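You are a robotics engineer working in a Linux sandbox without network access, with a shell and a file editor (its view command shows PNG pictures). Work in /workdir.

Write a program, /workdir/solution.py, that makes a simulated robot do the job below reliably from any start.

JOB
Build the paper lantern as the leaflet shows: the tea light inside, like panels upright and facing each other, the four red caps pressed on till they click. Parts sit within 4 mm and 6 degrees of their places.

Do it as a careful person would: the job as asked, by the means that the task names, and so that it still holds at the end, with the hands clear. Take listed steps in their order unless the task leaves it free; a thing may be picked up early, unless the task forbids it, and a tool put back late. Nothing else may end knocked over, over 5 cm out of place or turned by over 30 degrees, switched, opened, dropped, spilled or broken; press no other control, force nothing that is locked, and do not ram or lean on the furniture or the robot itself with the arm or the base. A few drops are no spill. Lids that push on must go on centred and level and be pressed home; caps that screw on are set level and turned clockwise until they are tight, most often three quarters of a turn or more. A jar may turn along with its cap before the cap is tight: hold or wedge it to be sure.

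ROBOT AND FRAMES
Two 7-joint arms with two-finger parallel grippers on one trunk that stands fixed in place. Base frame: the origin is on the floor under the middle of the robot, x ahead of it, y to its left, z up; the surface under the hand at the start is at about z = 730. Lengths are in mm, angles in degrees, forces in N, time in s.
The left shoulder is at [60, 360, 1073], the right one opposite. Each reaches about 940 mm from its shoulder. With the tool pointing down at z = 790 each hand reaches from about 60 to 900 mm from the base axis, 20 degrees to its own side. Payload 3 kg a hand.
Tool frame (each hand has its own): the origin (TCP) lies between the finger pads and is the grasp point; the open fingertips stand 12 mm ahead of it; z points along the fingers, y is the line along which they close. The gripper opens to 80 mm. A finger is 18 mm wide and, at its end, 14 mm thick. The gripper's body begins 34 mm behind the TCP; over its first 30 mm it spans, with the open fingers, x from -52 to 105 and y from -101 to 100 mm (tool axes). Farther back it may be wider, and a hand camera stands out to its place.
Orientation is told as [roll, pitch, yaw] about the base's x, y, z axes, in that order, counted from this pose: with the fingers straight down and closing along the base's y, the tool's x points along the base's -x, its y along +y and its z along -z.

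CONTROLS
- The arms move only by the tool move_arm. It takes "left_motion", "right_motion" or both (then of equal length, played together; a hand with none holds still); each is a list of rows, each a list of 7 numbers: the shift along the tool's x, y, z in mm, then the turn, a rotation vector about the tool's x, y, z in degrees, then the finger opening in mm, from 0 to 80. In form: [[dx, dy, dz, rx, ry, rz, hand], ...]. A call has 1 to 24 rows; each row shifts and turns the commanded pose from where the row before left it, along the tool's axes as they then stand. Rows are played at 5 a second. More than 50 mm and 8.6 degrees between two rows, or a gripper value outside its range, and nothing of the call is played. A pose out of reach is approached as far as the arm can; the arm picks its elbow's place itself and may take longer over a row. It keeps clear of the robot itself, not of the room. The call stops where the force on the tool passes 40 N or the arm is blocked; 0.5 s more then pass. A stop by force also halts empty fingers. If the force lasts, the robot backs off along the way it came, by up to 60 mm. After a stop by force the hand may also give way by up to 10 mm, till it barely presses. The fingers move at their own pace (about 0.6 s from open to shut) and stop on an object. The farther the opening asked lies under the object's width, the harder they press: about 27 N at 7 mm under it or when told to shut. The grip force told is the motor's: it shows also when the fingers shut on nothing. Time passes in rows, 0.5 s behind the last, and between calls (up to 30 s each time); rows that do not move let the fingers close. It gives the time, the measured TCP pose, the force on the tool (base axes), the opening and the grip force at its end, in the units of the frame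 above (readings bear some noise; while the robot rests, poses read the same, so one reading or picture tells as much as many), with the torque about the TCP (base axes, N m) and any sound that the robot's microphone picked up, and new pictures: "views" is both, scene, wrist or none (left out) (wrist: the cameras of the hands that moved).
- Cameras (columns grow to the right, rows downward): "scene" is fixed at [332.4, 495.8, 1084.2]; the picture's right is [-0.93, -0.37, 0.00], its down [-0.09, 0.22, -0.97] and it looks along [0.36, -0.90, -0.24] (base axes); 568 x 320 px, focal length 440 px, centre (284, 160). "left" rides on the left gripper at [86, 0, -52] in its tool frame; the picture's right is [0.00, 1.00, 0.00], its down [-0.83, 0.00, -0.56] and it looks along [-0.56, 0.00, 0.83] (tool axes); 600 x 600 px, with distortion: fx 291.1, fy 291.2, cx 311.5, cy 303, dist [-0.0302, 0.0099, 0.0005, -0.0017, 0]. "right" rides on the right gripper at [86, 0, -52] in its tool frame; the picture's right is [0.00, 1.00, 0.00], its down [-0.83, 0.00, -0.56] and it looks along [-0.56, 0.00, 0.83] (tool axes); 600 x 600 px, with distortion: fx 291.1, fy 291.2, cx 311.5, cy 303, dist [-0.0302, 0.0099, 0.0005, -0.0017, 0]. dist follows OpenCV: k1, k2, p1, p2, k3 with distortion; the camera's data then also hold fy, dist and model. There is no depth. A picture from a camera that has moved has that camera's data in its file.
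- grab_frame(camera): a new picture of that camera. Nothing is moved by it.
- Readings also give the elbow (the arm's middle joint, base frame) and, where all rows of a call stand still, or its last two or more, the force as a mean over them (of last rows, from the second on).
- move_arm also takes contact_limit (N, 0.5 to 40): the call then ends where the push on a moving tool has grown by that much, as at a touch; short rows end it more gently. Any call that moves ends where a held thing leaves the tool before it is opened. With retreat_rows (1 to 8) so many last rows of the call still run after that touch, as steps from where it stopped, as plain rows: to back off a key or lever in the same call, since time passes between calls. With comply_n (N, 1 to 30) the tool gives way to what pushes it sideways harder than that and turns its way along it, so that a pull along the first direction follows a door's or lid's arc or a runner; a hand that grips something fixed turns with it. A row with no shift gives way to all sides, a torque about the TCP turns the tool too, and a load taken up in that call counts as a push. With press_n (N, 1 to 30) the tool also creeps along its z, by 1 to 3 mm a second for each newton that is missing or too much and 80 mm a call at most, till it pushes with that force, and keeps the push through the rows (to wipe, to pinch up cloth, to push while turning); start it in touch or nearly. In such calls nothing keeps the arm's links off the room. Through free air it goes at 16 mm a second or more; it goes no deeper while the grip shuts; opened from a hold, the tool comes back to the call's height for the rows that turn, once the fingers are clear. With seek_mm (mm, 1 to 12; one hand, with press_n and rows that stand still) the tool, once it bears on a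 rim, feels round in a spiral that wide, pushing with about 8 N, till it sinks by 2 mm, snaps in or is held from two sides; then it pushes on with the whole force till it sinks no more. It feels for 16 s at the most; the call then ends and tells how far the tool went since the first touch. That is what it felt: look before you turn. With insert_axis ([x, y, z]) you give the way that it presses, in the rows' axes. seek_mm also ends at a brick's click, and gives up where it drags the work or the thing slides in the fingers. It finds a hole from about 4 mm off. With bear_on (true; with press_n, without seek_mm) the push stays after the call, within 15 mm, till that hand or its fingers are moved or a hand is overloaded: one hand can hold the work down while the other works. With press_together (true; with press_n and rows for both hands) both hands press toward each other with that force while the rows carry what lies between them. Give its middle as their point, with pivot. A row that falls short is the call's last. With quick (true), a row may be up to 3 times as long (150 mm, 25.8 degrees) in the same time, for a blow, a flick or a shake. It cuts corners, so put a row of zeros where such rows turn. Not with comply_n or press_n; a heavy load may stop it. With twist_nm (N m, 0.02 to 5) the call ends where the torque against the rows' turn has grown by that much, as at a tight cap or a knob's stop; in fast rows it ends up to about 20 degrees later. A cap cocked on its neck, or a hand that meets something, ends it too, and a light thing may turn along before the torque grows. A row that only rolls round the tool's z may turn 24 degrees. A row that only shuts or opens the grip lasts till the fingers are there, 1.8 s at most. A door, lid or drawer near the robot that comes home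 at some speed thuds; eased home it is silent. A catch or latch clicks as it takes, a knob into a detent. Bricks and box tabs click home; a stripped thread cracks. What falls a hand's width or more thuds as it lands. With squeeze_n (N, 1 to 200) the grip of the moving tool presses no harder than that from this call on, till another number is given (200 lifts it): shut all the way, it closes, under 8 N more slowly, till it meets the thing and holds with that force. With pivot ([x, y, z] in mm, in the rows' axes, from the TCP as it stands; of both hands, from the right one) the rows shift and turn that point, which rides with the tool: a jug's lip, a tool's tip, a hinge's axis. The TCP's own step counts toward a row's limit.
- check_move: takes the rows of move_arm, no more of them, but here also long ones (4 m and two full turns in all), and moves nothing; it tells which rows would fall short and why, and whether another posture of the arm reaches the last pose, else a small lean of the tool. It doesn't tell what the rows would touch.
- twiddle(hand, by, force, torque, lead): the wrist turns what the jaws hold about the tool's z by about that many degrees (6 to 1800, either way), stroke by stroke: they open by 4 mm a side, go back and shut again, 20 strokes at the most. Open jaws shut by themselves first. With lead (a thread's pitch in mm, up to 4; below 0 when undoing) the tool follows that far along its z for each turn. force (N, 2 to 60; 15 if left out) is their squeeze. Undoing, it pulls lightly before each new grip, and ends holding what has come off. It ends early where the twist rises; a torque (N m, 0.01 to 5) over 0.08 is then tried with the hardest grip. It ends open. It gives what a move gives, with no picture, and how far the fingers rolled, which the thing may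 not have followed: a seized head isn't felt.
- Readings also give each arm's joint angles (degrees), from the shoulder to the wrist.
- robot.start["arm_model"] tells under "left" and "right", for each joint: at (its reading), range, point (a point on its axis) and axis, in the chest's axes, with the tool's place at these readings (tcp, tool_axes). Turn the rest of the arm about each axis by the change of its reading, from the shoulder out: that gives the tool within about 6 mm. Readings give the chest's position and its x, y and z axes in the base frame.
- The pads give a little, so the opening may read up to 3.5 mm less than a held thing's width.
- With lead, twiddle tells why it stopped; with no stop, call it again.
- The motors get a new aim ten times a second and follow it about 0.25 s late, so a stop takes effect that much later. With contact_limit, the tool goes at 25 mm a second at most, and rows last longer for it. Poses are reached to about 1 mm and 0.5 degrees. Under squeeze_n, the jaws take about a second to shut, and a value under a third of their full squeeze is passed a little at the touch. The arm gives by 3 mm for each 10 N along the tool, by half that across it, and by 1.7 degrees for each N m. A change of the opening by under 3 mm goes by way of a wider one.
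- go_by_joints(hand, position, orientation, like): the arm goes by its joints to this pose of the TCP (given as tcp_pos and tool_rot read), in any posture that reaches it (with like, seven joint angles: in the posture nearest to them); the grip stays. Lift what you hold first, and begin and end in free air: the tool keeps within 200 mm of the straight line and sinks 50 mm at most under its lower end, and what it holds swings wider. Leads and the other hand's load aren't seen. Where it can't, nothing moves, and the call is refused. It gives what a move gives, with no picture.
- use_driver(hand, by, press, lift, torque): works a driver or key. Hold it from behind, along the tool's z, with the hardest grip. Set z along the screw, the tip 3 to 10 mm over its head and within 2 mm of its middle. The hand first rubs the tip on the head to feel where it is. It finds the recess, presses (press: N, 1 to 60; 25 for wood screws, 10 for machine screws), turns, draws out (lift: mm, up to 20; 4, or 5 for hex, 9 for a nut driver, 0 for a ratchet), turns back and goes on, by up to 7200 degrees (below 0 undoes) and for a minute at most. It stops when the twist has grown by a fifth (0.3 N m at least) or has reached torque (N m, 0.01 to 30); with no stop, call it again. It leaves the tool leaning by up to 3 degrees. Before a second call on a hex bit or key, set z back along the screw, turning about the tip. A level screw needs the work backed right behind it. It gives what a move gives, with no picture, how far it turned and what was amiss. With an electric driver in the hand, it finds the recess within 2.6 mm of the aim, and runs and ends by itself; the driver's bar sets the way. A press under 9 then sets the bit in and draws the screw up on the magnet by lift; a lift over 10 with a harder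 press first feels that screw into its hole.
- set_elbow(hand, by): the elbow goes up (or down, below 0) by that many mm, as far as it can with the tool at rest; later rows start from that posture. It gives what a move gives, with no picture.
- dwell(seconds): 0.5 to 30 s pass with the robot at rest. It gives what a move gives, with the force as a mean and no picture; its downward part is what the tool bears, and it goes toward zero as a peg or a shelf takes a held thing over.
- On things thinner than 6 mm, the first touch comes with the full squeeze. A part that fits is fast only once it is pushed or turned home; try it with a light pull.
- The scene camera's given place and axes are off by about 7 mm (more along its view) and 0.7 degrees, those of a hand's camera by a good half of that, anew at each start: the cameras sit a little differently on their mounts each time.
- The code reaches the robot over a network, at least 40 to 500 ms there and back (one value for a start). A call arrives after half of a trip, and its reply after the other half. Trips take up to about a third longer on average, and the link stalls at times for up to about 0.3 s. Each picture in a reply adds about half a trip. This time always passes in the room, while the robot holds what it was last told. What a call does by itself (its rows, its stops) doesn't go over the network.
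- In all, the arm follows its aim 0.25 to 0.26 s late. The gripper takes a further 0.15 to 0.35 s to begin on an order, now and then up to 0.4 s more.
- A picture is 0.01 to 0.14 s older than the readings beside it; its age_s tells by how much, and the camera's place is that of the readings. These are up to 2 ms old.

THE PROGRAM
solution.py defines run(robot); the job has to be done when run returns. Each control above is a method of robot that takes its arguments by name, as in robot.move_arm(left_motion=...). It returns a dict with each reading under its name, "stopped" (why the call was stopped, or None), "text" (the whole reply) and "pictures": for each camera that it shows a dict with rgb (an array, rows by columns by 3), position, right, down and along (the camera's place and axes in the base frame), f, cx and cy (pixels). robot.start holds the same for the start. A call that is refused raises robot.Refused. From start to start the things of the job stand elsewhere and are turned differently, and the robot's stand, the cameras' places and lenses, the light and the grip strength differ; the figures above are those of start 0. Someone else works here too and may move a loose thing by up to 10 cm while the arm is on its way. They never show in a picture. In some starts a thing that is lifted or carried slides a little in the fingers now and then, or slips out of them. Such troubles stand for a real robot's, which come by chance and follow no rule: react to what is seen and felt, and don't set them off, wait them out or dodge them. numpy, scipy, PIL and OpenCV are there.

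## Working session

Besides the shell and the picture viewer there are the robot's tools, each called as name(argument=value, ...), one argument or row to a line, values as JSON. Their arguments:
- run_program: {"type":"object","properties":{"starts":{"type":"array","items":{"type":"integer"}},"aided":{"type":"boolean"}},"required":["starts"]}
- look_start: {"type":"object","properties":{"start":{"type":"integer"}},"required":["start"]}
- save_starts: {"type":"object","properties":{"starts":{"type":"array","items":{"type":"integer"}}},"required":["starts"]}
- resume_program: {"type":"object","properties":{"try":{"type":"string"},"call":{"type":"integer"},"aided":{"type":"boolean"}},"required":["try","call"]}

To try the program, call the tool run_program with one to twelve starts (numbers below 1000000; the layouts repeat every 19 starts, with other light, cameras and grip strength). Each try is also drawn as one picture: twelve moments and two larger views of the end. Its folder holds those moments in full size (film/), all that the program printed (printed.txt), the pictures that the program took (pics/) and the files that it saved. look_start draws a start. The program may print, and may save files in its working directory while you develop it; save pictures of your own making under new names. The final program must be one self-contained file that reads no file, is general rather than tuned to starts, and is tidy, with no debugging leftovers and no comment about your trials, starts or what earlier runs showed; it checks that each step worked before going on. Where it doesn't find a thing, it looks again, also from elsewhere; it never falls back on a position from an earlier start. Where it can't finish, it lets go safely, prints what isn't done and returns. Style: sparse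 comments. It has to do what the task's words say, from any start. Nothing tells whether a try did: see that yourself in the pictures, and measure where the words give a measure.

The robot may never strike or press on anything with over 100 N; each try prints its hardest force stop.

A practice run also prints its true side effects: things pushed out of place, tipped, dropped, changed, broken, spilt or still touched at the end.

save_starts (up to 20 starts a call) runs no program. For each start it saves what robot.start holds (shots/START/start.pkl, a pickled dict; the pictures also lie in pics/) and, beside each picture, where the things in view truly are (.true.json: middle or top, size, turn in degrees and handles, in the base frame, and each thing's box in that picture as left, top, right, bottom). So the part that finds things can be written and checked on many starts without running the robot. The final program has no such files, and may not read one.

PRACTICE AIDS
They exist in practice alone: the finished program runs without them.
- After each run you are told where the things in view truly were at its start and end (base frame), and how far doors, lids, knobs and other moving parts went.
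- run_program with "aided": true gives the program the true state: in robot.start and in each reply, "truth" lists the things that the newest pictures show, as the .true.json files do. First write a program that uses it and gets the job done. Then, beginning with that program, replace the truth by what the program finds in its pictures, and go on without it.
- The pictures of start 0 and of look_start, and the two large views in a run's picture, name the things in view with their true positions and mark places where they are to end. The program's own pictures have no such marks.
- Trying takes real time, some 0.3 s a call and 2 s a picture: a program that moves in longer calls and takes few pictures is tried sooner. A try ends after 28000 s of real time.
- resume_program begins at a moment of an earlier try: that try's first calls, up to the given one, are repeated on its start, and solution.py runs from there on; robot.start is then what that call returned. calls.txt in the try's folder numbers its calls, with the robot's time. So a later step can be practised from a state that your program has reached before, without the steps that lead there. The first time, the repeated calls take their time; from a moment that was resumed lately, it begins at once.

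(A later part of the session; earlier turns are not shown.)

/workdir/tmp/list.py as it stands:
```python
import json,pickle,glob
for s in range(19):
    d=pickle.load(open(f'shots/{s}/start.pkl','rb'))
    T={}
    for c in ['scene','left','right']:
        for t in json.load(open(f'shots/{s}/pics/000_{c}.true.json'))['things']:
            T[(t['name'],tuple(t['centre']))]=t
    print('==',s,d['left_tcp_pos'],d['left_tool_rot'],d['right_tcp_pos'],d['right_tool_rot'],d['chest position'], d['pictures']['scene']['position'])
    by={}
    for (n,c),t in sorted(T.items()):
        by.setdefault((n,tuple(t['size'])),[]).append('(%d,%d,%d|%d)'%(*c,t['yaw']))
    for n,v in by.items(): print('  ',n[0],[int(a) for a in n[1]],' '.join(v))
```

```bash
cd /workdir && cat src/e_plan.py src/f_job.py
```

```text
# ---------------------------------------------------------------- where to grip

ROUND = tuple(range(0, 360, 15))
TILTS = sorted(range(-55, 56, 5), key=abs)


def grips_of(kind):
    """Tool poses in the part's frame that hold it, each with a cost."""
    if kind == "frame":
        options = [(abs(tilt) + extra, at(-PITCH - 1, 0, z) @ down(yaw, tilt)) for yaw in (90, -90)
                   for tilt in TILTS[:7] for z, extra in ((7, 0), (10, 2), (13.5, 6), (15, 10))]
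    elif kind == "panel":
        options = [(abs(tilt) + 0.6 * abs(x), at(x, 0, PANEL_HEIGHT - 4) @ down(0, tilt))
                   for tilt in TILTS for x in (0, -14, 14, -28, 28)]
    else:
        heights = dict(light=(21, 23, 24.5), post=(98, 102), cap=(13.8, 15, 16.5, 18.5))[kind]
        options = [(0.5 * abs(tilt) + 2 * i, at(0, 0, z) @ down(0, tilt)) for tilt in TILTS for i, z in enumerate(heights)]
    return sorted((o for o in options if clearance(moved(o[1], HAND), SHAPES[kind].solids) > 0.9), key=lambda o: o[0])


# Per kind: width between the pads, the turns that leave it unchanged, and how far it goes into or over its seat.
KINDS = dict(base=(0, (0,), 0), light=(38, ROUND, 8), post=(20, (0, 90, 180, 270), TENON),
             panel=(4, (0, 180), POST_BODY), frame=(26, (0, 90, 180, 270), PIN), cap=(17.4, ROUND, PIN - FRAME_THICK))
GRIPS = {kind: grips_of(kind) for kind in KINDS if kind != "base"}


class Part:
    def __init__(self, kind, name, pose=None):
        self.kind, self.name, self.pose, self.shape = kind, name, pose, SHAPES[kind]
        self.width, self.turns, self.entry = KINDS[kind]
        self.lost = pose is None
        self.built = False

    def solids(self):
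        return moved(self.pose, self.shape.solids)

    @property
    def middle(self):
        return carry(self.pose, self.shape.middle)


Stance = collections.namedtuple("Stance", "cost part tool opening")
Plan = collections.namedtuple("Plan", "cost arm take leave grip")


def stances(arm, part, pose, grip, rise, cants=(0,)):
    """The tool poses within reach for a grip on the part at `pose`, cheapest first."""
    found = []
    for turn, cant in itertools.product(part.turns, cants):
        T = pose @ rz(turn) @ grip @ rx(cant)
        spare = min(arm.spare_reach(T), arm.spare_reach(raised(T, rise)))
        if spare >= 0 and tool_lean(T) < 62 and arm.reaches(T):
            roll = abs(arm.split(T)[5] - heading(T[:3, 3] - arm.shoulder))
            cost = 0.25 * tool_lean(T) + 0.03 * roll + 0.5 * max(0, 10 - spare) + 1.5 * abs(cant)
            found.append(Stance(cost, pose @ rz(turn), T, 0))
    return sorted(found, key=lambda s: s.cost)


def roomiest(options, width, solids, limit):
    """The cheapest stance once tight room is counted in, if any stays under the limit."""
    best = None
    for option, (extra, dear) in itertools.product(options, ((13, 0), (6, 6))):
        cost = option.cost + dear
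        if cost >= limit or room(option.tool, solids, width + extra, enough=1) < 1:
            continue
        gap = 7.0
        for height in (7, 20, 40, 65, 95, 130):
            gap = min(gap, room(raised(option.tool, height), solids, width + extra, enough=7))
            if gap < 2:
                break
        cost += 4 * (7 - gap)
        if gap >= 2 and cost < limit:
            best, limit = option._replace(cost=cost, opening=width + extra), cost
    return best


def plan_move(arm, part, seat, solids, limit=120.0, barred=()):
    """The best way for the arm to take the part to the seat, or None."""
    best = None
    cants = (0, -5, 5, -10, 10) if part.kind == "cap" and limit > 50 else (0,)
    for index, (cost, grip) in enumerate(GRIPS[part.kind]):
        if cost >= limit:
            break
        if index in barred:
            continue
        takes = stances(arm, part, part.pose, grip, 25, cants)
        leaves = stances(arm, part, seat, grip, part.entry + 12)
        if not takes or not leaves:
            continue
        take = roomiest(takes, part.width, solids, limit - cost - leaves[0].cost)
        leave = take and roomiest(leaves, part.width, solids, limit - cost - take.cost)
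        if leave:
            limit = cost + take.cost + leave.cost
            best = Plan(limit, arm, take, leave, index)
    return best


# ---------------------------------------------------------------- looking round

TABLE_LEVEL = 730.0
SURE = 0.55
# Views of the base: yaw, tilt, distance, and how far aside and below it lies in the picture.
RIGHT_LOOKS = ((0, -28, 240, 0, 40), (0, 8, 240, 60, 0), (-70, 25, 200, 0, 0), (-75, 0, 240, -60, 10),
               (20, -10, 165, 0, 10), (90, 0, 220, 50, 20))
LEFT_LOOKS = ((-10, -30, 270, 30, 30), (-25, -15, 330, -40, 0), (-20, -38, 230, 0, 30), (-50, -20, 340, 0, 0))
# Views of the table: the point looked at, in the base's frame, then yaw and tilt.
LOOKOUTS = ((0, -250, 0, 10), (-20, 210, 90, 15), (-40, 200, 10, 0), (-220, -20, 0, 25), (40, 0, -60, 20),
            (-200, -280, -30, 20), (40, 90, 100, 25), (-220, 240, 45, 20), (60, -160, 60, 20), (60, 240, 50, -10))


class Workshop:
    """Knows where the parts are, and finds them again."""

    def __init__(self, robot):
        self.state = dict(robot.start)
        self.right, self.left = (Arm(robot, self.state, side) for side in ("right", "left"))
        self.base = Part("base", "base")
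        self.parts = [self.base]

    def other(self, arm):
        return self.left if arm is self.right else self.right

    def solids(self, *without):
        if self.base.pose is None:
            return []
        known = [part for part in self.parts if part.pose is not None and part not in without]
        return moved(self.base.pose, FIXTURES) + [solid for part in known for solid in part.solids()]

    def obstacles(self, arm, *without):
        other = [(B, half + 12) for B, half in self.other(arm).solids()]
        return self.solids(arm.load, *without) + other

    def floor(self, points):
        """The height of the board or the table under each point."""
        below = np.c_[points[:, :2], np.full(len(points), self.base.pose[2, 3] - BASE_HEIGHT - 4)]
        off_board = distances(below, moved(self.base.pose, [BOARD])) > 0
        return self.base.pose[2, 3] - BASE_HEIGHT - BOARD_THICK * off_board

    def look(self, arm):
        view = arm.look()
        view.blocks += self.other(arm).solids()
        return view

    def among(self, views, part):
        solids = self.solids(part)
        return [view.within(np.eye(4), solids) for view in views]

    def travel(self, arm, goal, opening=None, also=()):
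        opening = arm.opening if opening is None or arm.load else opening
        path = arm.route(goal, self.obstacles(arm) + list(also), opening)
        if path is None:
            return False
        arm.opening = float(opening)
        stopped = arm.go(*path)
        if stopped:
            raise Trouble(f"the {arm.side} arm was stopped on its way: {stopped}")
        return True

    def park(self, arm):
        goal = at(*arm.shoulder + (350, 70 * arm.sign, 0)) @ down()
        if norm(arm.pose[:3, 3] - goal[:3, 3]) > 30 and not self.travel(arm, goal):
            arm.go(raised(arm.pose, max(0, goal[2, 3] - 40 - arm.pose[2, 3])), goal, contact_limit=10)

    def face(self, arm, part, also=(), unlike=(), ranges=(190, 240, 300)):
        """Brings the arm's camera to a clear view of the part, from a side other than the `unlike` views."""
        points = carry(part.pose, part.shape.skin[::1 + len(part.shape.skin) // 40])
        sight = self.solids(part) + self.other(arm).solids()
        solids = self.obstacles(arm) + list(also)
        yaw_now = arm.split(arm.pose)[5]
        options = []
        for yaw, tilt, distance in itertools.product(range(-180, 180, 15), (-45, -30, -15, 0, 15, 30), ranges):
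            T = arm.facing(part.middle, yaw, tilt, distance)
            if not arm.reaches(T) or arm.spare_reach(T) < 10:
                continue
            eye = (T @ arm.mount)[:3, 3]
            line = unit(eye - part.middle)
            cost = 60 * hidden(eye, points, sight, 0, 3).mean() + 0.06 * distance + 0.1 * abs(tilt)
            cost += 0.03 * abs(arm.split(T)[5] - yaw_now)
            cost += sum(120 * max(0, line @ unit(view.eye[:3, 3] - part.middle) - 0.75) for view in unlike)
            if part.kind == "panel":
                cost += 70 * max(0, 0.75 - abs(line @ part.pose[:3, 1]))
            options.append((cost, T))
        roomy = (T for _, T in sorted(options, key=lambda o: o[0]) if room(T, solids, 80) >= 22)
        return any(self.travel(arm, T, 80, also) for T in itertools.islice(roomy, 6))

    def find_base(self):
        arm, shape = self.right, self.base.shape
        for ahead, aside in ((500, 130), (480, -80), (430, 330), (380, 130)):
            if not self.travel(arm, at(*arm.shoulder + (ahead, aside, 10)) @ down(0, 12), 80):
                continue
            view = self.look(arm)
            found = spots(shape, np.eye(4), range(-40, 50, 10), [view], lambda g: np.full(len(g), TABLE_LEVEL + 32),
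                          ((350, 1050), (-750, 450)))
            grid = {0: span(9, 1.5), 1: span(9, 1.5), 5: span(7, 1.75)}
            fits = [locate(shape, T, [view], T, grid, (5, 5, 8, 0, 0, 3), 3) for T in itertools.islice(found, 4)]
            pose, quality = max(fits, key=lambda f: f[1], default=(None, 0))
            note("base", quality)  #D
            if quality > 0.75:
                self.base.pose, self.base.lost = pose, False
                return view
        raise Trouble("the base was not found")

    def calibrate(self, arm, looks):
        """Measures how the arm's camera sits and what its tint is. The first arm also fixes the base's pose."""
        views, before = [], self.base.pose
        for yaw, tilt, *place in looks:
            T = arm.facing(before[:3, 3], yaw + heading(before[:3, 0]), tilt, *place)
            if arm.reaches(T) and room(T, self.obstacles(arm), 80) >= 20 and self.travel(arm, T, 80):
                views.append(self.look(arm))
        if len(views) < 2:
            raise Trouble(f"the {arm.side} camera could not get a look at the base")
        clear = self.among(views, self.base)
        arm.offset, pose, qualities = calibrate(clear, before, arm is self.left)
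        note("calibrated", arm.side, six(arm.offset), six(pose), qualities)  #D
        if np.median(qualities) < 0.75:
            raise Trouble(f"the {arm.side} camera's pictures do not agree on the base")
        if arm is self.right:
            for part in self.parts:
                if part.pose is not None:
                    part.pose = pose @ inv(before) @ part.pose
        board = carry(pose, [(x, y, -BASE_HEIGHT) for x in range(-190, 120, 12) for y in range(-170, 120, 12)])
        shades = [sample(v.chroma(), v.project(board))[v.sees(board)] for v in self.among(views, None)]
        arm.tint = np.median(np.vstack(shades), 0) - BOARD_CHROMA
        return [arm.correct(view) for view in views]

    def refit(self, part, views, search=6.0, spread=(3, 3, 0.5, 0.7, 0.7, 2)):
        """Fits the part near where it is thought to be, and tells whether it is there."""
        views = self.among(views, part)
        pivot = at(*part.middle)
        pose = refine(part.shape, part.pose, views, pivot, spread)
        quality = agreement(part.shape, pose, views)[0]
        if quality < 0.72 and search:
            grid = {0: span(search, 1), 1: span(search, 1)}
            pose, quality = max((pose, quality), locate(part.shape, part.pose, views, pivot, grid, spread, 3),
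                                key=lambda f: f[1])
        note("refit", part.name, six(inv(pivot) @ pose @ inv(part.pose) @ pivot), quality)  #D
        show(part, pose, views)  #D
        if quality >= SURE:
            part.pose, part.lost = pose, False
        return quality >= SURE

    def search(self, part, views):
        """Looks for the part all over the table in these views."""
        shape = part.shape
        views, solids = self.among(views, part), self.solids(part)
        area = self.base.pose[:2, 3, None] + np.array([(-380, 200), (-500, 480)])
        yaws = range(0, 90, 10) if part.kind == "frame" else [0]
        found = spots(shape, np.eye(4), yaws, views, lambda g: self.floor(g) + shape.middle[2], area)
        free = (T for T in found if clearance(moved(raised(T, 12), shape.solids), solids) > -5)
        for T in itertools.islice(free, 6):
            grid = {0: span(9, 1.5), 1: span(9, 1.5)}
            pose, quality = locate(shape, T, views, at(*carry(T, shape.middle)), grid, (4, 4, 4, 5, 5, 4), 3)
            note("search", part.name, six(T), six(pose), quality)  #D
            if quality >= SURE:
                part.pose, part.lost = pose, False
                return True
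        return False

    def find(self, part):
        """Looks from more and more places till the part is found."""
        self.park(self.left)
        views = []
        if part.pose is not None and self.face(self.right, part, ranges=(240, 300)):
            views.append(self.look(self.right))
            if self.refit(part, views):
                return
        part.pose, part.lost = None, True
        for x, y, yaw, tilt in LOOKOUTS:
            T = self.right.facing(carry(self.base.pose, (x, y, -BASE_HEIGHT)), yaw, tilt, 380)
            if self.right.reaches(T) and self.travel(self.right, T, 80):
                views.append(self.look(self.right))
                if len(views) > 1 and self.search(part, views):
                    return
        raise Trouble(f"the {part.name} was not found")

    def survey(self):
        self.park(self.left)
        overview = self.find_base()
        B = self.base.pose
        self.posts = [Part("post", "post", B @ slot) for slot in POST_SLOTS]
        self.panels = [Part("panel", "panel", B @ slot) for slot in PANEL_SLOTS]
        self.frame = Part("frame", "top frame", B @ FRAME_SLOT)
        self.light = Part("light", "tea light")
        self.caps = [Part("cap", "cap") for _ in range(4)]
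        self.parts += [*self.posts, *self.panels, self.frame, self.light, *self.caps]

        views = self.calibrate(self.right, RIGHT_LOOKS) + [self.right.correct(overview)]
        for x, y, yaw, tilt in LOOKOUTS[:3]:
            T = self.right.facing(carry(self.base.pose, (x, y, -BASE_HEIGHT)), yaw, tilt, 380)
            if self.right.reaches(T) and self.travel(self.right, T, 80):
                views.append(self.look(self.right))
        self.park(self.right)
        views += self.calibrate(self.left, LEFT_LOOKS)
        self.park(self.left)

        for part in self.parts[1:]:
            if part.pose is None or not self.refit(part, views, 4, (2, 2, 0.3, 2, 2, 2)):
                part.pose = None
                if not self.search(part, views):
                    self.find(part)
        for panel in self.panels:
            panel.name = self.print_on(panel, views) + " panel"
        note([(p.name, six(inv(self.base.pose) @ p.pose)) for p in self.parts])  #D

    def print_on(self, panel, views):
        paper = carry(panel.pose, [(x, 0, z) for x in range(-36, 37, 4) for z in range(20, 92, 4)])
        shares = {"red": 0.0, "blue": 0.0}
        for view, colour in itertools.product(self.among(views, panel), shares):
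            squareness = (unit(view.eye[:3, 3] - panel.middle) @ panel.pose[:3, 1]) ** 2
            shares[colour] += squareness * sample(view.mask(colour), view.project(paper))[view.sees(paper)].sum()
        note("print", shares)  #D
        return "blossom" if shares["red"] > shares["blue"] else "wave"
```

```bash
cd /workdir && cat src/g_build.py src/z_dev.py; cat tmp/dev.py tmp/mont.py; python3 tmp/list.py
```

```text
# ---------------------------------------------------------------- handling

class Builder(Workshop):
    def plan(self, arm, part, seat, limit=120.0):
        """The cheapest way to move the part that the arm also confirms."""
        barred = []
        for _ in range(4):
            solids = self.solids(part)
            plan = plan_move(arm, part, seat, solids, min(limit, 30), barred) or plan_move(arm, part, seat, solids, limit, barred)
            if plan is None:
                return None
            take, leave = plan.take.tool, plan.leave.tool
            if arm.can([raised(take, 25), take, raised(leave, part.entry + 12), leave]):
                return plan
            note("cannot", six(take), six(leave))  #D
            barred.append(plan.grip)
        return None

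    def pick(self, plan, part, seat):
        """Takes the part, looking twice on the way in. Gives the plan as it was carried out."""
        arm = plan.arm
        for _ in range(4):
            take = plan.take
            note("pick", part.name, plan.cost, arm.split(take.tool), take.opening, arm.split(plan.leave.tool))  #D
            top = carry(part.pose, part.shape.skin)[:, 2].max()
            clear = top - take.tool[2, 3] + 15
            if not self.travel(arm, arm.drawn_in(raised(take.tool, clear + 35)), max(take.opening, 44)):
                raise Trouble(f"no way leads to the {part.name}")
            planned, grip = part.pose, inv(part.pose) @ take.tool
            views = [self.look(arm)]
            if not self.refit(part, views, 12):
                part.lost = True
                raise Trouble(f"the {part.name} is not where it was")
            if norm(part.middle - carry(planned, part.shape.middle)) < 2.5:
                break
            plan = self.plan(arm, part, seat)
            if plan is None:
                raise Trouble(f"the {part.name} cannot be gripped where it is now")
        arm.opening = float(take.opening)
        arm.go(arm.drawn_in(raised(part.pose @ grip, clear + 3)), pace=20.0)
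        if not self.refit(part, [self.look(arm)], 4):
            part.lost = True
            raise Trouble(f"the {part.name} is not where it was")
        goal = part.pose @ grip
        arm.align(arm.drawn_in(raised(goal, clear)), within=0.9)
        stopped = arm.go(raised(goal, 2.5), pace=5.0, contact_limit=5)
        if stopped:
            arm.go(raised(arm.pose, clear + 10), pace=10.0)
            raise Trouble(f"the fingers met something beside the {part.name}")
        arm.align(goal, within=0.4)
        note("at grip", six(inv(goal) @ arm.pose), arm.read("wrist_force"))  #D
        arm.set_fingers(0)
        note("gripped", arm.gap, arm.read("wrist_force"), six(inv(goal) @ arm.pose))  #D
        if not part.width - 4 < arm.gap < part.width + 1.5 or arm.gap < 1.5:
            arm.set_fingers(take.opening)
            arm.go(raised(arm.pose, clear + 10), pace=10.0)
            part.lost = True
            raise Trouble(f"the fingers missed the {part.name}")
        arm.load, arm.hold = part, inv(GRIPS[part.kind][plan.grip][1])
        arm.go(raised(arm.pose, 25), pace=8.0)
        return plan

    def measure_hold(self, arm, helper=None):
        """Fits the held part to fresh pictures, as it may have slid in the fingers."""
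        part = arm.load
        views = [self.look(arm)] + ([self.look(helper)] if helper else [])
        seen = [view.within(arm.pose) for view in self.among(views, part)]
        grid, spread = {0: span(8, 1), 2: span(12, 1), 4: span(10, 1)}, (8, 0.4, 8, 0.7, 8, 0.7)
        if part.kind == "cap":
            grid, spread = {0: span(4, 0.5)}, (3, 0.2, 0.5, 0, 0, 0)
        fits = [locate(part.shape, arm.hold, seen, np.eye(4), grid, spread)]
        near = refine(part.shape, arm.hold, seen, np.eye(4), spread)
        fits.append((near, agreement(part.shape, near, seen)[0] + 0.03))
        hold, quality = max(fits, key=lambda f: f[1])
        note("hold", part.name, six(hold @ inv(arm.hold)), [f[1] for f in fits])  #D
        show(part, hold, seen)  #D
        if quality > 0.45:
            arm.hold = hold
            part.pose = arm.pose @ hold
        return views

    def put(self, plan, part):
        """Carries the held part over its seat, lines it up, lets it in and lets go."""
        arm, seat = plan.arm, plan.leave.part
        over = part.entry + (PIN + 6 if part.kind == "panel" and part.entry > 50 else 12)
        if not self.travel(arm, raised(seat, over) @ inv(arm.hold)):
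            raise Trouble(f"no way leads to the place of the {part.name}")
        helper = None
        if part.kind == "panel":
            swept = [s for h in np.linspace(0, over, 6) for s in moved(raised(seat, h) @ inv(arm.hold), HAND)]
            helper = self.other(arm) if self.face(self.other(arm), part, [(B, half + 12) for B, half in swept]) else None
        tip = (0, 0, -TENON if part.kind == "post" else 0)
        for attempt in range(4):
            self.measure_hold(arm, helper)
            goal = seat @ inv(arm.hold)
            if part.kind == "panel":
                arm.align(raised(goal, over - 3), carry(arm.hold, tip), 0.6)
                arm.go(raised(goal, part.entry + 2), pace=5.0, contact_limit=3)
            arm.align(raised(goal, part.entry + 2), carry(arm.hold, tip))
            note("aligned", six(inv(seat) @ arm.pose @ arm.hold), arm.read("wrist_force"))  #D
            if part.kind == "panel":
                arm.press(2, 12)
                note("entered", six(inv(seat) @ arm.pose @ arm.hold), arm.read("wrist_force"))  #D
                if part.pose[2, 3] - seat[2, 3] < part.entry - 4:
                    arm.go(raised(goal, 3), pace=5.0, contact_limit=6)
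                    note("slid", six(inv(seat) @ arm.pose @ arm.hold), arm.read("wrist_force"))  #D
                    arm.press(4, 6)
            else:
                arm.press(5, 12)
            note("pressed", six(inv(seat) @ arm.pose @ arm.hold), arm.read("wrist_force"), self.state["stopped"])  #D
            if part.kind == "cap":
                for force in (10, 15, 20, 25, 30):
                    arm.press(force, 6)
                    note("cap", force, six(inv(seat) @ arm.pose @ arm.hold), arm.read("wrist_force"), self.state["stopped"])  #D
                    if "click" in self.state["text"]:
                        break
            if part.pose[2, 3] - seat[2, 3] < 2:
                break
            arm.go(raised(goal, over), pace=8.0)
        arm.load = None
        arm.set_fingers(plan.leave.opening)
        top = carry(part.pose, part.shape.skin)[:, 2].max()
        arm.go(arm.drawn_in(raised(arm.pose, top - arm.pose[2, 3] + 40)), pace=12.0)
        self.refit(part, [self.look(helper or arm)], 4, (2, 2, 2, 2, 2, 2))
        note("left at", part.name, six(inv(seat) @ part.pose))  #D
        if helper:
            self.park(helper)

    def move(self, part, seats, limit=120.0):
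        for attempt in range(5):
            try:
                if part.lost:
                    self.find(part)
                plans = [(self.plan(arm, part, seat, limit), seat) for arm, seat in seats]
                plans = [p for p in plans if p[0]]
                if not plans:
                    return False
                plan, seat = min(plans, key=lambda p: p[0].cost)
                self.park(self.other(plan.arm))
                self.put(self.pick(plan, part, seat), part)
                return True
            except Trouble as trouble:
                print(trouble)
                note("TROUBLE", trouble)  #D
                if self.right.load or self.left.load:
                    raise
        raise Trouble(f"the {part.name} could not be moved")

    def free_spot(self, part):
        solids = [s for s in self.solids(part)[2:]]
        spots = [self.base.pose @ at(x, y, -BASE_HEIGHT) for x in (-170, -145) for y in range(-200, 101, 20)]
        return max(spots, key=lambda T: clearance(moved(T, part.shape.solids), solids, 70) - 0.02 * norm(T[:3, 3] - part.middle))

    def build(self):
        self.survey()
        checkpoint(self, "surveyed")  #D
        B, right = self.base.pose, self.right
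        self.move(self.light, [(right, B)])
        for post, (sx, sy) in zip(self.posts, CORNERS):
            self.move(post, [(right, B @ at(sx * PITCH, sy * PITCH))])
        checkpoint(self, "posts")  #D
        loose = list(self.panels)
        for name, (i, j) in (("blossom", (0, 1)), ("blossom", (2, 3)), ("wave", (0, 2)), ("wave", (1, 3))):
            panel = next(p for p in loose if name in p.name)
            loose.remove(panel)
            a, b = (carry(self.posts[k].pose, (0, 0, POST_BODY)) for k in (i, j))
            seat = at(*(a + b)[:2] / 2, B[2, 3]) @ rz(heading(b - a))
            note("panel seat", six(inv(B) @ seat), norm(b - a))  #D
            if not self.move(panel, [(right, seat)], 25):
                panel.entry = 12
                self.move(panel, [(arm, B @ PANEL_SLOTS[0]) for arm in (right, self.left)])
                panel.entry = POST_BODY
                self.move(panel, [(right, seat)])
        checkpoint(self, "panels")  #D
        pins = np.mean([carry(post.pose, (0, 0, POST_BODY)) for post in self.posts], 0)
        self.move(self.frame, [(right, at(*pins[:2], B[2, 3] + POST_BODY) @ rz(heading(B[:3, 0])))])
        checkpoint(self, "frame")  #D
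        for cap, post in zip(self.caps, self.posts):
            pin = carry(post.pose, (0, 0, POST_BODY + PIN))
            self.move(cap, [(right, at(*pin[:2], B[2, 3] + POST_BODY + FRAME_THICK))])
        self.park(right)


def run(robot):
    try:
        Builder(robot).build()
    except Trouble as trouble:
        print("Not finished:", trouble)


# ---- practice hooks
import pickle as _pickle, traceback as _tb, time as _time, base64 as _b64, zlib as _zlib
np.set_printoptions(precision=2, suppress=True, linewidth=220)
_D = dict(n=0, t=0, shows=[], log=None, replies=[], resume=None)


def six(T):
    return np.r_[T[:3, 3], turn_of(T)]


def _fmt(a):
    if isinstance(a, (float, np.floating)):
        return f"{a:.2f}"
    if isinstance(a, (list, tuple)):
        return "[" + " ".join(map(_fmt, a)) + "]"
    if isinstance(a, dict):
        return "{" + " ".join(f"{k}:{_fmt(v)}" for k, v in a.items()) + "}"
    if isinstance(a, np.ndarray) and a.ndim == 1:
        return "(" + " ".join(f"{v:.1f}" for v in a) + ")"
    return str(a)


def note(*a):
    if _D["log"] is None:
        _D["log"] = open("log.txt", "w")
    print(_D["n"], f"{_D['t']:.0f}s", *map(_fmt, a), file=_D["log"], flush=True)


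def show(part, T, views):
    for view in views[-2:]:
        sh = part.shape
        uv = view.project(carry(T, sh.points[outline(sh, T, view)]))
        A = uv if len(uv) else np.array([[0, 0], [599, 599]])
        c, half, n = (A.min(0) + A.max(0)) / 2, (A.max(0) - A.min(0)).max() / 2 + 25, 400
        sc = n / (2 * half)
        M = np.array([[-sc, 0, n / 2 + sc * c[0]], [0, -sc, n / 2 + sc * c[1]]])
        im = cv2.warpAffine(view.rgb[:, :, ::-1].astype(np.uint8), M, (n, n), flags=cv2.INTER_CUBIC)
        im = (255 * (im / 255.) ** .8).astype(np.uint8)
        for q in uv @ M[:, :2].T + M[:, 2]:
            cv2.circle(im, (int(q[0] * 16), int(q[1] * 16)), 12, (0, 255, 0), -1, cv2.LINE_AA, 4)
        _D["shows"].append(1)
        cv2.imwrite(f"fit_{_D['n']:04d}_{len(_D['shows']):03d}.jpg", im)


def checkpoint(job, name):
    def plain(o):
        return {k: v for k, v in vars(o).items() if k not in ("robot", "state", "shape", "load")}
    index = {id(p): i for i, p in enumerate(job.parts)}
    def ref(v):
        if isinstance(v, Part):
            return ("part", index[id(v)])
        if isinstance(v, list):
            return [ref(x) for x in v]
        return v
    data = dict(parts=[plain(p) for p in job.parts], right=plain(job.right), left=plain(job.left),
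                job={k: ref(v) for k, v in vars(job).items() if k not in ("state", "right", "left", "parts")})
    _pickle.dump(data, open(f"check_{_D['n']:04d}_{name}.pkl", "wb"))
    note("checkpoint", name)


class _Tap:
    def __init__(self, robot):
        self.r, self.start, self.Refused = robot, robot.start, robot.Refused
        self.f = open("replies.pkl", "wb")
        self.save("start", {}, robot.start)

    def save(self, name, kw, reply):
        slim = {k: v for k, v in reply.items() if k != "pictures"}
        slim["pictures"] = {c: {k: v for k, v in p.items() if k != "rgb"} for c, p in (reply.get("pictures") or {}).items()}
        _pickle.dump((name, kw, slim), self.f)
        self.f.flush()

    def __getattr__(self, name):
        def call(**kw):
            _D["n"] += 1
            try:
                reply = getattr(self.r, name)(**kw)
            except self.Refused as e:
                note("  refused", name, e)
                self.save(name, kw, dict(refused=str(e)))
                raise
            self.save(name, kw, reply)
            _D["t"] = reply.get("t", _D["t"])
            text = reply.get("text", "")
            if name == "check_move":
                if "short" in text:
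                    note("  check:", text[:200])
            elif name != "grab_frame":
                extra = [l for l in text.split("\n") if not l.startswith(("t:", "left", "right", "chest", "stops so far"))]
                if extra:
                    note("  reply:", " | ".join(extra)[:260])
            return reply
        return call


_run = run


def run(robot):
    t0 = _time.process_time()
    try:
        _run(_Tap(robot))
    except Exception:
        note(_tb.format_exc())
        print(_tb.format_exc()[-600:])
    note("end; cpu", _time.process_time() - t0)
import sys,glob,pickle,json,time
src=''.join(open(f).read() for f in sorted(glob.glob('/workdir/src/[a-y]_*.py')))
exec(compile(src,'sol','exec'),globals())
np.set_printoptions(precision=2,suppress=True,linewidth=160)
MOUNT={}
def toolpose(st,h):
    T=at(*st[h+'_tcp_pos']); T[:3,:3]=Rotation.from_euler('xyz',st[h+'_tool_rot'],degrees=True).as_matrix()@np.diag([-1.,1,-1]); return T
def oldview(f,off=np.eye(4),blocks=()):
    d=pickle.load(open(f,'rb')); h,p=list(d['pictures'].items())[0]
    if 'state' in d:
        tool=toolpose(d['state'],h); gap=d['state'][h+'_finger_gap']
    else:
        tool=camera_pose(p)@inv(at(86.9,0,-52.1)@ry(-34.2)@rz(90)); gap=80
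    v=View(p,off,np.zeros(2),moved(tool,finger_boxes(gap)+PALM)+list(blocks)); v.tool=tool; v.truth=d.get('truth'); return v
def draw(view,items,half=None,sc=2,label='',size=None):
    im=view.rgb[:,:,::-1].astype(np.uint8); UV=[]
    for sh,T in items:
        UV.append(view.project(carry(T,sh.points[outline(sh,T,view)])))
    A=np.vstack(UV) if sum(map(len,UV)) else np.array([[0,0],[599,599]])
    c=(A.min(0)+A.max(0))/2
    if half is None: half=(A.max(0)-A.min(0)).max()/2+15
    if size: sc=size/(2*half)
    n=size or int(2*half*sc)
    M=np.array([[-sc,0,n/2+sc*c[0]],[0,-sc,n/2+sc*c[1]]])
    im=cv2.warpAffine(im,M,(n,n),flags=cv2.INTER_CUBIC); im=(255*(im/255.)**.75).astype(np.uint8)
    for uv in UV:
        for q in uv@M[:,:2].T+M[:,2]: cv2.circle(im,(int(q[0]*16),int(q[1]*16)),14,(0,255,0),-1,cv2.LINE_AA,4)
    cv2.putText(im,label,(3,14),0,.45,(0,255,255),1)
    return im
def sheet(ims,cols,out='/workdir/tmp/a.png'):
    H=max(i.shape[0] for i in ims);W=max(i.shape[1] for i in ims)
    ims=[np.pad(i,((0,H-i.shape[0]),(0,W-i.shape[1]),(0,0))) for i in ims]
    while len(ims)%cols: ims.append(ims[0]*0)
    cv2.imwrite(out,np.vstack([np.hstack(ims[i:i+cols]) for i in range(0,len(ims),cols)]))
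def six(T): return np.r_[T[:3,3],turn_of(T)]
import sys,cv2,numpy as np,pickle
# usage: mont.py out cols scale rot files...
out,cols,sc,rot=sys.argv[1],int(sys.argv[2]),float(sys.argv[3]),int(sys.argv[4])
ims=[]
for f in sys.argv[5:]:
    crop=None
    if '@' in f: f,c=f.split('@'); crop=[int(v) for v in c.split(',')]
    if f.endswith('.pkl'):
        d=pickle.load(open(f,'rb')); im=list(d['pictures'].values())[0]['rgb'][:,:,::-1].copy()
    else: im=cv2.imread(f)
    if crop: im=im[crop[1]:crop[3],crop[0]:crop[2]]
    if rot: im=im[::-1,::-1]
    im=cv2.resize(np.ascontiguousarray(im),None,fx=sc,fy=sc,interpolation=cv2.INTER_CUBIC if sc>1 else cv2.INTER_AREA)
    cv2.putText(im,f.split('/')[-1],(3,14),0,0.45,(0,255,0),1)
    ims.append(im)
H=max(i.shape[0] for i in ims);W=max(i.shape[1] for i in ims)
ims=[np.pad(i,((0,H-i.shape[0]),(0,W-i.shape[1]),(0,0))) for i in ims]
while len(ims)%cols: ims.append(ims[0]*0)
cv2.imwrite(out,np.vstack([np.hstack(ims[i:i+cols]) for i in range(0,len(ims),cols)]))
== 0 [624.3, -22.7, 1004.7] [0.0, 0.0, 0.0] [461.5, -475.3, 1013.2] [0.0, 0.0, 0.0] [-0.0, -0.1, 1073.1] [ 332.4  495.8 1084.2]
   battery tea light [38, 38, 36] (579,-303,757|91)
   blue wave paper panel [94, 4, 109] (689,-15,793|-90) (805,-15,793|-90)
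   lantern base [144, 144, 33] (754,-280,755|-90)
   lantern board [710, 535, 29] (822,-280,744|-90)
   lantern post [20, 20, 147] (646,-135,813|-90) (698,-135,813|-90) (750,-135,813|-90) (802,-135,813|-90)
   lantern top frame [132, 132, 8] (725,-540,755|-90)
   red blossom paper panel [94, 4, 109] (631,-15,793|-90) (747,-15,793|-90)
   red lantern cap [18, 18, 18] (620,-544,748|-69) (717,-178,748|-175) (758,-441,748|86) (817,-530,748|94)
== 1 [517.9, 118.2, 1068.8] [0.0, 0.0, 0.0] [395.7, -356.9, 1021.4] [0.0, 0.0, 0.0] [0.0, 0.0, 1073.0] [ 420.6 -136.2 1755. ]
   battery tea light [38, 38, 36] (518,-354,757|106)
   blue wave paper panel [94, 4, 109] (639,85,793|-90) (755,85,793|-90)
   lantern base [144, 144, 33] (705,-180,755|-90)
   lantern post [20, 20, 147] (597,-35,813|-90) (649,-35,813|-90) (701,-35,813|-90) (753,-35,813|-90)
   lantern top frame [132, 132, 8] (675,-440,755|-90)
   red blossom paper panel [94, 4, 109] (581,85,793|-90) (697,85,793|-90)
   red lantern cap [18, 18, 18] (443,-156,739|17) (577,-223,748|44) (594,-349,748|144) (597,-168,748|-22)
== 2 [613.2, 152.2, 1052.8] [0.0, 0.0, 0.0] [573.4, -376.5, 1056.0] [0.0, 0.0, 0.0] [-0.1, 0.1, 1073.0] [ 407.8   19.5 1744.6]
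   battery tea light [38, 38, 36] (516,-330,757|-146)
   blue wave paper panel [94, 4, 109] (639,85,793|-90) (755,85,793|-90)
   lantern base [144, 144, 33] (705,-180,755|-90)
   lantern board [710, 535, 29] (772,-180,744|-90)
   lantern post [20, 20, 147] (597,-35,813|-90) (649,-35,813|-90) (701,-35,813|-90) (753,-35,813|-90)
   lantern top frame [132, 132, 8] (675,-440,755|-90)
   red blossom paper panel [94, 4, 109] (581,85,793|-90) (697,85,793|-90)
   red lantern cap [18, 18, 18] (555,-125,748|-119) (607,-76,748|-144) (631,-319,748|74) (746,-82,748|-113)
== 3 [528.8, 121.5, 992.6] [0.0, 0.0, 0.0] [553.5, -298.5, 1008.9] [0.0, 0.0, 0.0] [0.1, 0.3, 1072.8] [ 427.5 -221.  1745.7]
   battery tea light [38, 38, 36] (593,-40,757|-176)
   blue wave paper panel [94, 4, 109] (689,85,793|-90) (805,85,793|-90)
   lantern base [144, 144, 33] (754,-180,755|-90)
   lantern board [710, 535, 29] (822,-180,744|-90)
   lantern post [20, 20, 147] (646,-35,813|-90) (698,-35,813|-90) (750,-35,813|-90) (802,-35,813|-90)
   lantern top frame [132, 132, 8] (725,-440,755|-90)
   red blossom paper panel [94, 4, 109] (631,85,793|-90) (747,85,793|-90)
   red lantern cap [18, 18, 18] (570,4,748|-85) (761,-317,748|37) (827,-81,748|34) (856,-294,748|124)
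== 4 [568.6, -26.3, 1023.9] [0.0, 0.0, 0.0] [507.5, -450.9, 1006.7] [0.0, 0.0, 0.1] [-0.1, 0.0, 1073.0] [ 400.8 -113.6 1717.3]
   battery tea light [38, 38, 36] (571,-456,757|-20)
   blue wave paper panel [94, 4, 109] (639,-15,793|-90) (755,-15,793|-90)
   lantern base [144, 144, 33] (705,-280,755|-90)
   lantern board [710, 535, 29] (772,-280,744|-90)
   lantern post [20, 20, 147] (597,-135,813|-90) (649,-135,813|-90) (701,-135,813|-90) (753,-135,813|-90)
   lantern top frame [132, 132, 8] (675,-540,755|-90)
   red blossom paper panel [94, 4, 109] (581,-15,793|-90) (697,-15,793|-90)
   red lantern cap [18, 18, 18] (476,-340,739|25) (668,-447,748|67) (771,-92,748|95) (810,-133,748|-63)
== 5 [478.9, 78.0, 1049.2] [0.0, 0.0, 0.0] [428.3, -348.5, 989.5] [0.0, 0.0, 0.0] [0.0, 0.1, 1073.0] [ 464.9 -815.1 1507.3]
   battery tea light [38, 38, 36] (603,-179,757|-76)
   blue wave paper panel [94, 4, 109] (689,35,793|-90) (805,35,793|-90)
   lantern base [144, 144, 33] (755,-230,755|-90)
   lantern post [20, 20, 147] (647,-85,813|-90) (699,-85,813|-90) (751,-85,813|-90) (803,-85,813|-90)
   lantern top frame [132, 132, 8] (725,-490,755|-90)
   red blossom paper panel [94, 4, 109] (631,35,793|-90) (747,35,793|-90)
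   red lantern cap [18, 18, 18] (497,-196,739|95) (656,-309,748|146) (728,-134,748|16) (745,-372,748|-115)
== 6 [684.8, 116.8, 990.4] [0.0, 0.0, 0.0] [577.0, -392.6, 1077.1] [0.0, 0.0, 0.0] [-0.0, -0.1, 1073.1] [ 103.1 -795.8 1335.4]
   battery tea light [38, 38, 36] (517,126,757|-123)
   blue wave paper panel [94, 4, 109] (639,85,793|-90) (755,85,793|-90)
   lantern base [144, 144, 33] (705,-180,755|-90)
   lantern board [710, 535, 29] (772,-180,744|-90)
   lantern post [20, 20, 147] (597,-35,813|-90) (649,-35,813|-90) (701,-35,813|-90) (753,-35,813|-90)
   lantern top frame [132, 132, 8] (675,-440,755|-90)
   red blossom paper panel [94, 4, 109] (581,85,793|-90) (697,85,793|-90)
   red lantern cap [18, 18, 18] (460,-162,739|4) (537,-166,748|25) (548,-433,748|103) (652,-287,748|-80)
== 7 [519.4, -3.0, 1091.4] [0.0, 0.0, 0.0] [434.1, -530.5, 1050.0] [0.0, 0.0, 0.0] [-0.0, -0.0, 1073.2] [ 377.8 -954.2 1384.5]
   battery tea light [38, 38, 36] (562,-527,757|-31)
   blue wave paper panel [94, 4, 109] (639,-15,793|-90) (755,-15,793|-90)
   lantern post [20, 20, 147] (597,-135,813|-90) (649,-135,813|-90) (701,-135,813|-90) (753,-135,813|-90)
   lantern top frame [132, 132, 8] (675,-540,755|-90)
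   red blossom paper panel [94, 4, 109] (581,-15,793|-90) (697,-15,793|-90)
   red lantern cap [18, 18, 18] (444,-159,739|-77) (513,-196,748|-158) (561,-184,748|131) (601,-221,748|121)
== 8 [667.7, 42.0, 986.7] [0.0, 0.0, 0.0] [436.6, -383.3, 1052.0] [0.0, 0.0, 0.0] [-0.1, -0.1, 1072.9] [ 230.4 -865.1 1238.1]
   battery tea light [38, 38, 36] (746,-371,757|-124)
   blue wave paper panel [94, 4, 109] (689,35,793|-90) (805,35,793|-90)
   lantern base [144, 144, 33] (755,-230,755|-90)
   lantern board [710, 535, 29] (822,-230,744|-90)
   lantern post [20, 20, 147] (647,-85,813|-90) (699,-85,813|-90) (751,-85,813|-90) (803,-85,813|-90)
   lantern top frame [132, 132, 8] (725,-490,755|-90)
   red blossom paper panel [94, 4, 109] (631,35,793|-90) (747,35,793|-90)
   red lantern cap [18, 18, 18] (576,-314,748|168) (605,-431,748|86) (848,-341,748|94) (867,-288,748|53)
== 9 [407.0, 596.0, 997.8] [0.0, 0.0, 0.0] [576.4, -379.6, 1079.6] [0.0, 0.0, 0.0] [-0.0, 0.1, 1073.1] [ -19.7 -656.1 1446.2]
   battery tea light [38, 38, 36] (517,128,757|31)
   blue wave paper panel [94, 4, 109] (639,85,793|-90) (755,85,793|-90)
   lantern base [144, 144, 33] (705,-180,755|-90)
   lantern board [710, 535, 29] (772,-180,744|-90)
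   lantern post [20, 20, 147] (597,-35,813|-90) (649,-35,813|-90) (701,-35,813|-90) (753,-35,813|-90)
   lantern top frame [132, 132, 8] (675,-440,755|-90)
   red blossom paper panel [94, 4, 109] (581,85,793|-90) (697,85,793|-90)
   red lantern cap [18, 18, 18] (477,-105,739|0) (507,-145,748|-143) (556,-22,748|-106) (574,-230,748|14)
== 10 [603.8, 170.1, 1077.5] [0.0, 0.0, 0.0] [427.7, -336.6, 983.7] [0.0, 0.0, 0.0] [0.1, -0.2, 1072.8] [ 405.5 -139.9 1775.2]
   battery tea light [38, 38, 36] (492,-13,753|-41)
   blue wave paper panel [94, 4, 109] (639,85,793|-90) (755,85,793|-90)
   lantern base [144, 144, 33] (705,-180,755|-90)
   lantern post [20, 20, 147] (597,-35,813|-90) (649,-35,813|-90) (701,-35,813|-90) (753,-35,813|-90)
   lantern top frame [132, 132, 8] (675,-440,755|-90)
   red blossom paper panel [94, 4, 109] (581,85,793|-90) (697,85,793|-90)
   red lantern cap [18, 18, 18] (469,-125,739|47) (536,-163,748|-40) (584,-357,748|-60) (761,-291,748|157)
== 11 [516.7, 100.7, 1062.3] [0.0, 0.0, 0.0] [426.8, -360.9, 1048.1] [0.0, 0.0, 0.0] [0.1, 0.1, 1073.1] [ 400.7 -786.7 1485.1]
   battery tea light [38, 38, 36] (560,-235,757|31)
   blue wave paper panel [94, 4, 109] (639,85,793|-90) (755,85,793|-90)
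   lantern base [144, 144, 33] (705,-180,755|-90)
   lantern post [20, 20, 147] (597,-35,813|-90) (649,-35,813|-90) (701,-35,813|-90) (753,-35,813|-90)
   lantern top frame [132, 132, 8] (675,-440,755|-90)
   red blossom paper panel [94, 4, 109] (581,85,793|-90) (697,85,793|-90)
   red lantern cap [18, 18, 18] (538,-375,748|-145) (584,-480,748|26) (596,-164,748|-32) (768,-360,748|-125)
== 12 [584.1, 128.9, 1079.9] [0.0, 0.0, 0.0] [526.6, -332.0, 1030.1] [0.0, 0.0, 0.0] [-0.1, 0.0, 1073.1] [ 477.9 -805.7 1566. ]
   battery tea light [38, 38, 36] (537,-39,752|-2)
   blue wave paper panel [94, 4, 109] (689,35,793|-90) (805,35,793|-90)
   lantern base [144, 144, 33] (754,-230,755|-90)
   lantern board [710, 535, 29] (822,-230,744|-90)
   lantern post [20, 20, 147] (646,-85,813|-90) (698,-85,813|-90) (750,-85,813|-90) (802,-85,813|-90)
   lantern top frame [132, 132, 8] (725,-490,755|-90)
   red blossom paper panel [94, 4, 109] (631,35,793|-90) (747,35,793|-90)
   red lantern cap [18, 18, 18] (583,-392,748|33) (619,-419,748|175) (815,-530,748|102) (850,-353,748|-46)
== 13 [688.9, 119.1, 1089.3] [0.0, 0.0, 0.0] [434.5, -321.0, 1080.0] [0.0, 0.0, 0.0] [-0.0, -0.1, 1072.9] [ 336.5 -146.9 1761.2]
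   battery tea light [38, 38, 36] (513,114,757|-114)
   blue wave paper panel [94, 4, 109] (639,85,793|-90) (755,85,793|-90)
   lantern base [144, 144, 33] (705,-180,755|-90)
   lantern post [20, 20, 147] (597,-35,813|-90) (649,-35,813|-90) (701,-35,813|-90) (753,-35,813|-90)
   lantern top frame [132, 132, 8] (675,-440,755|-90)
   red blossom paper panel [94, 4, 109] (581,85,793|-90) (697,85,793|-90)
   red lantern cap [18, 18, 18] (445,-197,739|168) (514,-269,748|152) (519,-184,748|44) (638,-283,748|121)
== 14 [529.2, 130.4, 1008.1] [0.0, 0.0, 0.0] [560.4, -375.9, 1015.7] [0.0, 0.0, 0.0] [0.1, 0.1, 1072.8] [ 184.5  935.  1303.3]
   battery tea light [38, 38, 36] (411,-31,748|-77)
   blue wave paper panel [94, 4, 109] (639,85,793|-90) (755,85,793|-90)
   lantern base [144, 144, 33] (705,-180,755|-90)
   lantern board [710, 535, 29] (772,-180,744|-90)
   lantern post [20, 20, 147] (597,-35,813|-90) (649,-35,813|-90) (701,-35,813|-90) (753,-35,813|-90)
   lantern top frame [132, 132, 8] (675,-440,755|-90)
   red blossom paper panel [94, 4, 109] (581,85,793|-90) (697,85,793|-90)
   red lantern cap [18, 18, 18] (519,-126,748|-81) (552,-96,748|172) (590,-118,748|17) (715,-346,748|156)
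== 15 [520.8, 98.2, 1005.0] [0.0, 0.0, 0.1] [459.3, -372.4, 1088.1] [0.0, 0.0, 0.0] [-0.0, 0.1, 1073.0] [ 310.1 -813.1 1342.3]
   battery tea light [38, 38, 36] (687,-324,757|60)
   blue wave paper panel [94, 4, 109] (639,85,793|-90) (755,85,793|-90)
   lantern base [144, 144, 33] (705,-180,755|-90)
   lantern post [20, 20, 147] (597,-35,813|-90) (649,-35,813|-90) (701,-35,813|-90) (753,-35,813|-90)
   lantern top frame [132, 132, 8] (675,-440,755|-90)
   red blossom paper panel [94, 4, 109] (581,85,793|-90) (697,85,793|-90)
   red lantern cap [18, 18, 18] (582,-109,748|-177) (596,-265,748|-179) (788,-441,748|10) (815,-126,748|23)
== 16 [625.5, -2.8, 1020.3] [0.0, 0.0, 0.0] [406.7, -414.4, 983.2] [0.0, 0.0, 0.1] [-0.0, -0.1, 1073.0] [ 365.6 -760.9 1602. ]
   battery tea light [38, 38, 36] (520,-352,757|-7)
   blue wave paper panel [94, 4, 109] (639,-15,793|-90) (755,-15,793|-90)
   lantern base [144, 144, 33] (705,-280,755|-90)
   lantern board [710, 535, 29] (772,-280,744|-90)
   lantern post [20, 20, 147] (597,-135,813|-90) (649,-135,813|-90) (701,-135,813|-90) (753,-135,813|-90)
   lantern top frame [132, 132, 8] (675,-540,755|-90)
   red blossom paper panel [94, 4, 109] (581,-15,793|-90) (697,-15,793|-90)
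   red lantern cap [18, 18, 18] (518,-437,748|136) (577,-532,748|-90) (673,-183,748|154) (751,-449,748|-46)
== 17 [623.7, 113.9, 991.2] [0.0, 0.0, 0.0] [528.4, -346.8, 1015.8] [0.0, 0.0, 0.0] [0.0, 0.0, 1072.8] [ 453.  -114.6 1714. ]
   battery tea light [38, 38, 36] (790,-379,757|-106)
   blue wave paper panel [94, 4, 109] (639,85,793|-90) (755,85,793|-90)
   lantern base [144, 144, 33] (705,-180,755|-90)
   lantern board [710, 535, 29] (772,-180,744|-90)
   lantern post [20, 20, 147] (597,-35,813|-90) (649,-35,813|-90) (701,-35,813|-90) (753,-35,813|-90)
   lantern top frame [132, 132, 8] (675,-440,755|-90)
   red blossom paper panel [94, 4, 109] (581,85,793|-90) (697,85,793|-90)
   red lantern cap [18, 18, 18] (445,-222,739|-134) (491,-153,739|-92) (569,-87,748|48) (796,-68,748|-33)
== 18 [429.5, 559.1, 1015.8] [0.0, 0.0, 0.0] [484.3, -336.9, 1043.7] [0.0, 0.0, 0.0] [0.1, -0.1, 1072.9] [ 386.5 -797.2 1530.6]
   battery tea light [38, 38, 36] (515,-187,748|-18)
   blue wave paper panel [94, 4, 109] (689,85,793|-90) (805,85,793|-90)
   lantern base [144, 144, 33] (754,-180,755|-90)
   lantern post [20, 20, 147] (646,-35,813|-90) (698,-35,813|-90) (750,-35,813|-90) (802,-35,813|-90)
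   lantern top frame [132, 132, 8] (725,-440,755|-90)
   red blossom paper panel [94, 4, 109] (631,85,793|-90) (747,85,793|-90)
   red lantern cap [18, 18, 18] (585,-309,748|22) (655,-289,748|45) (668,-80,748|-109) (809,-73,748|-10)
```

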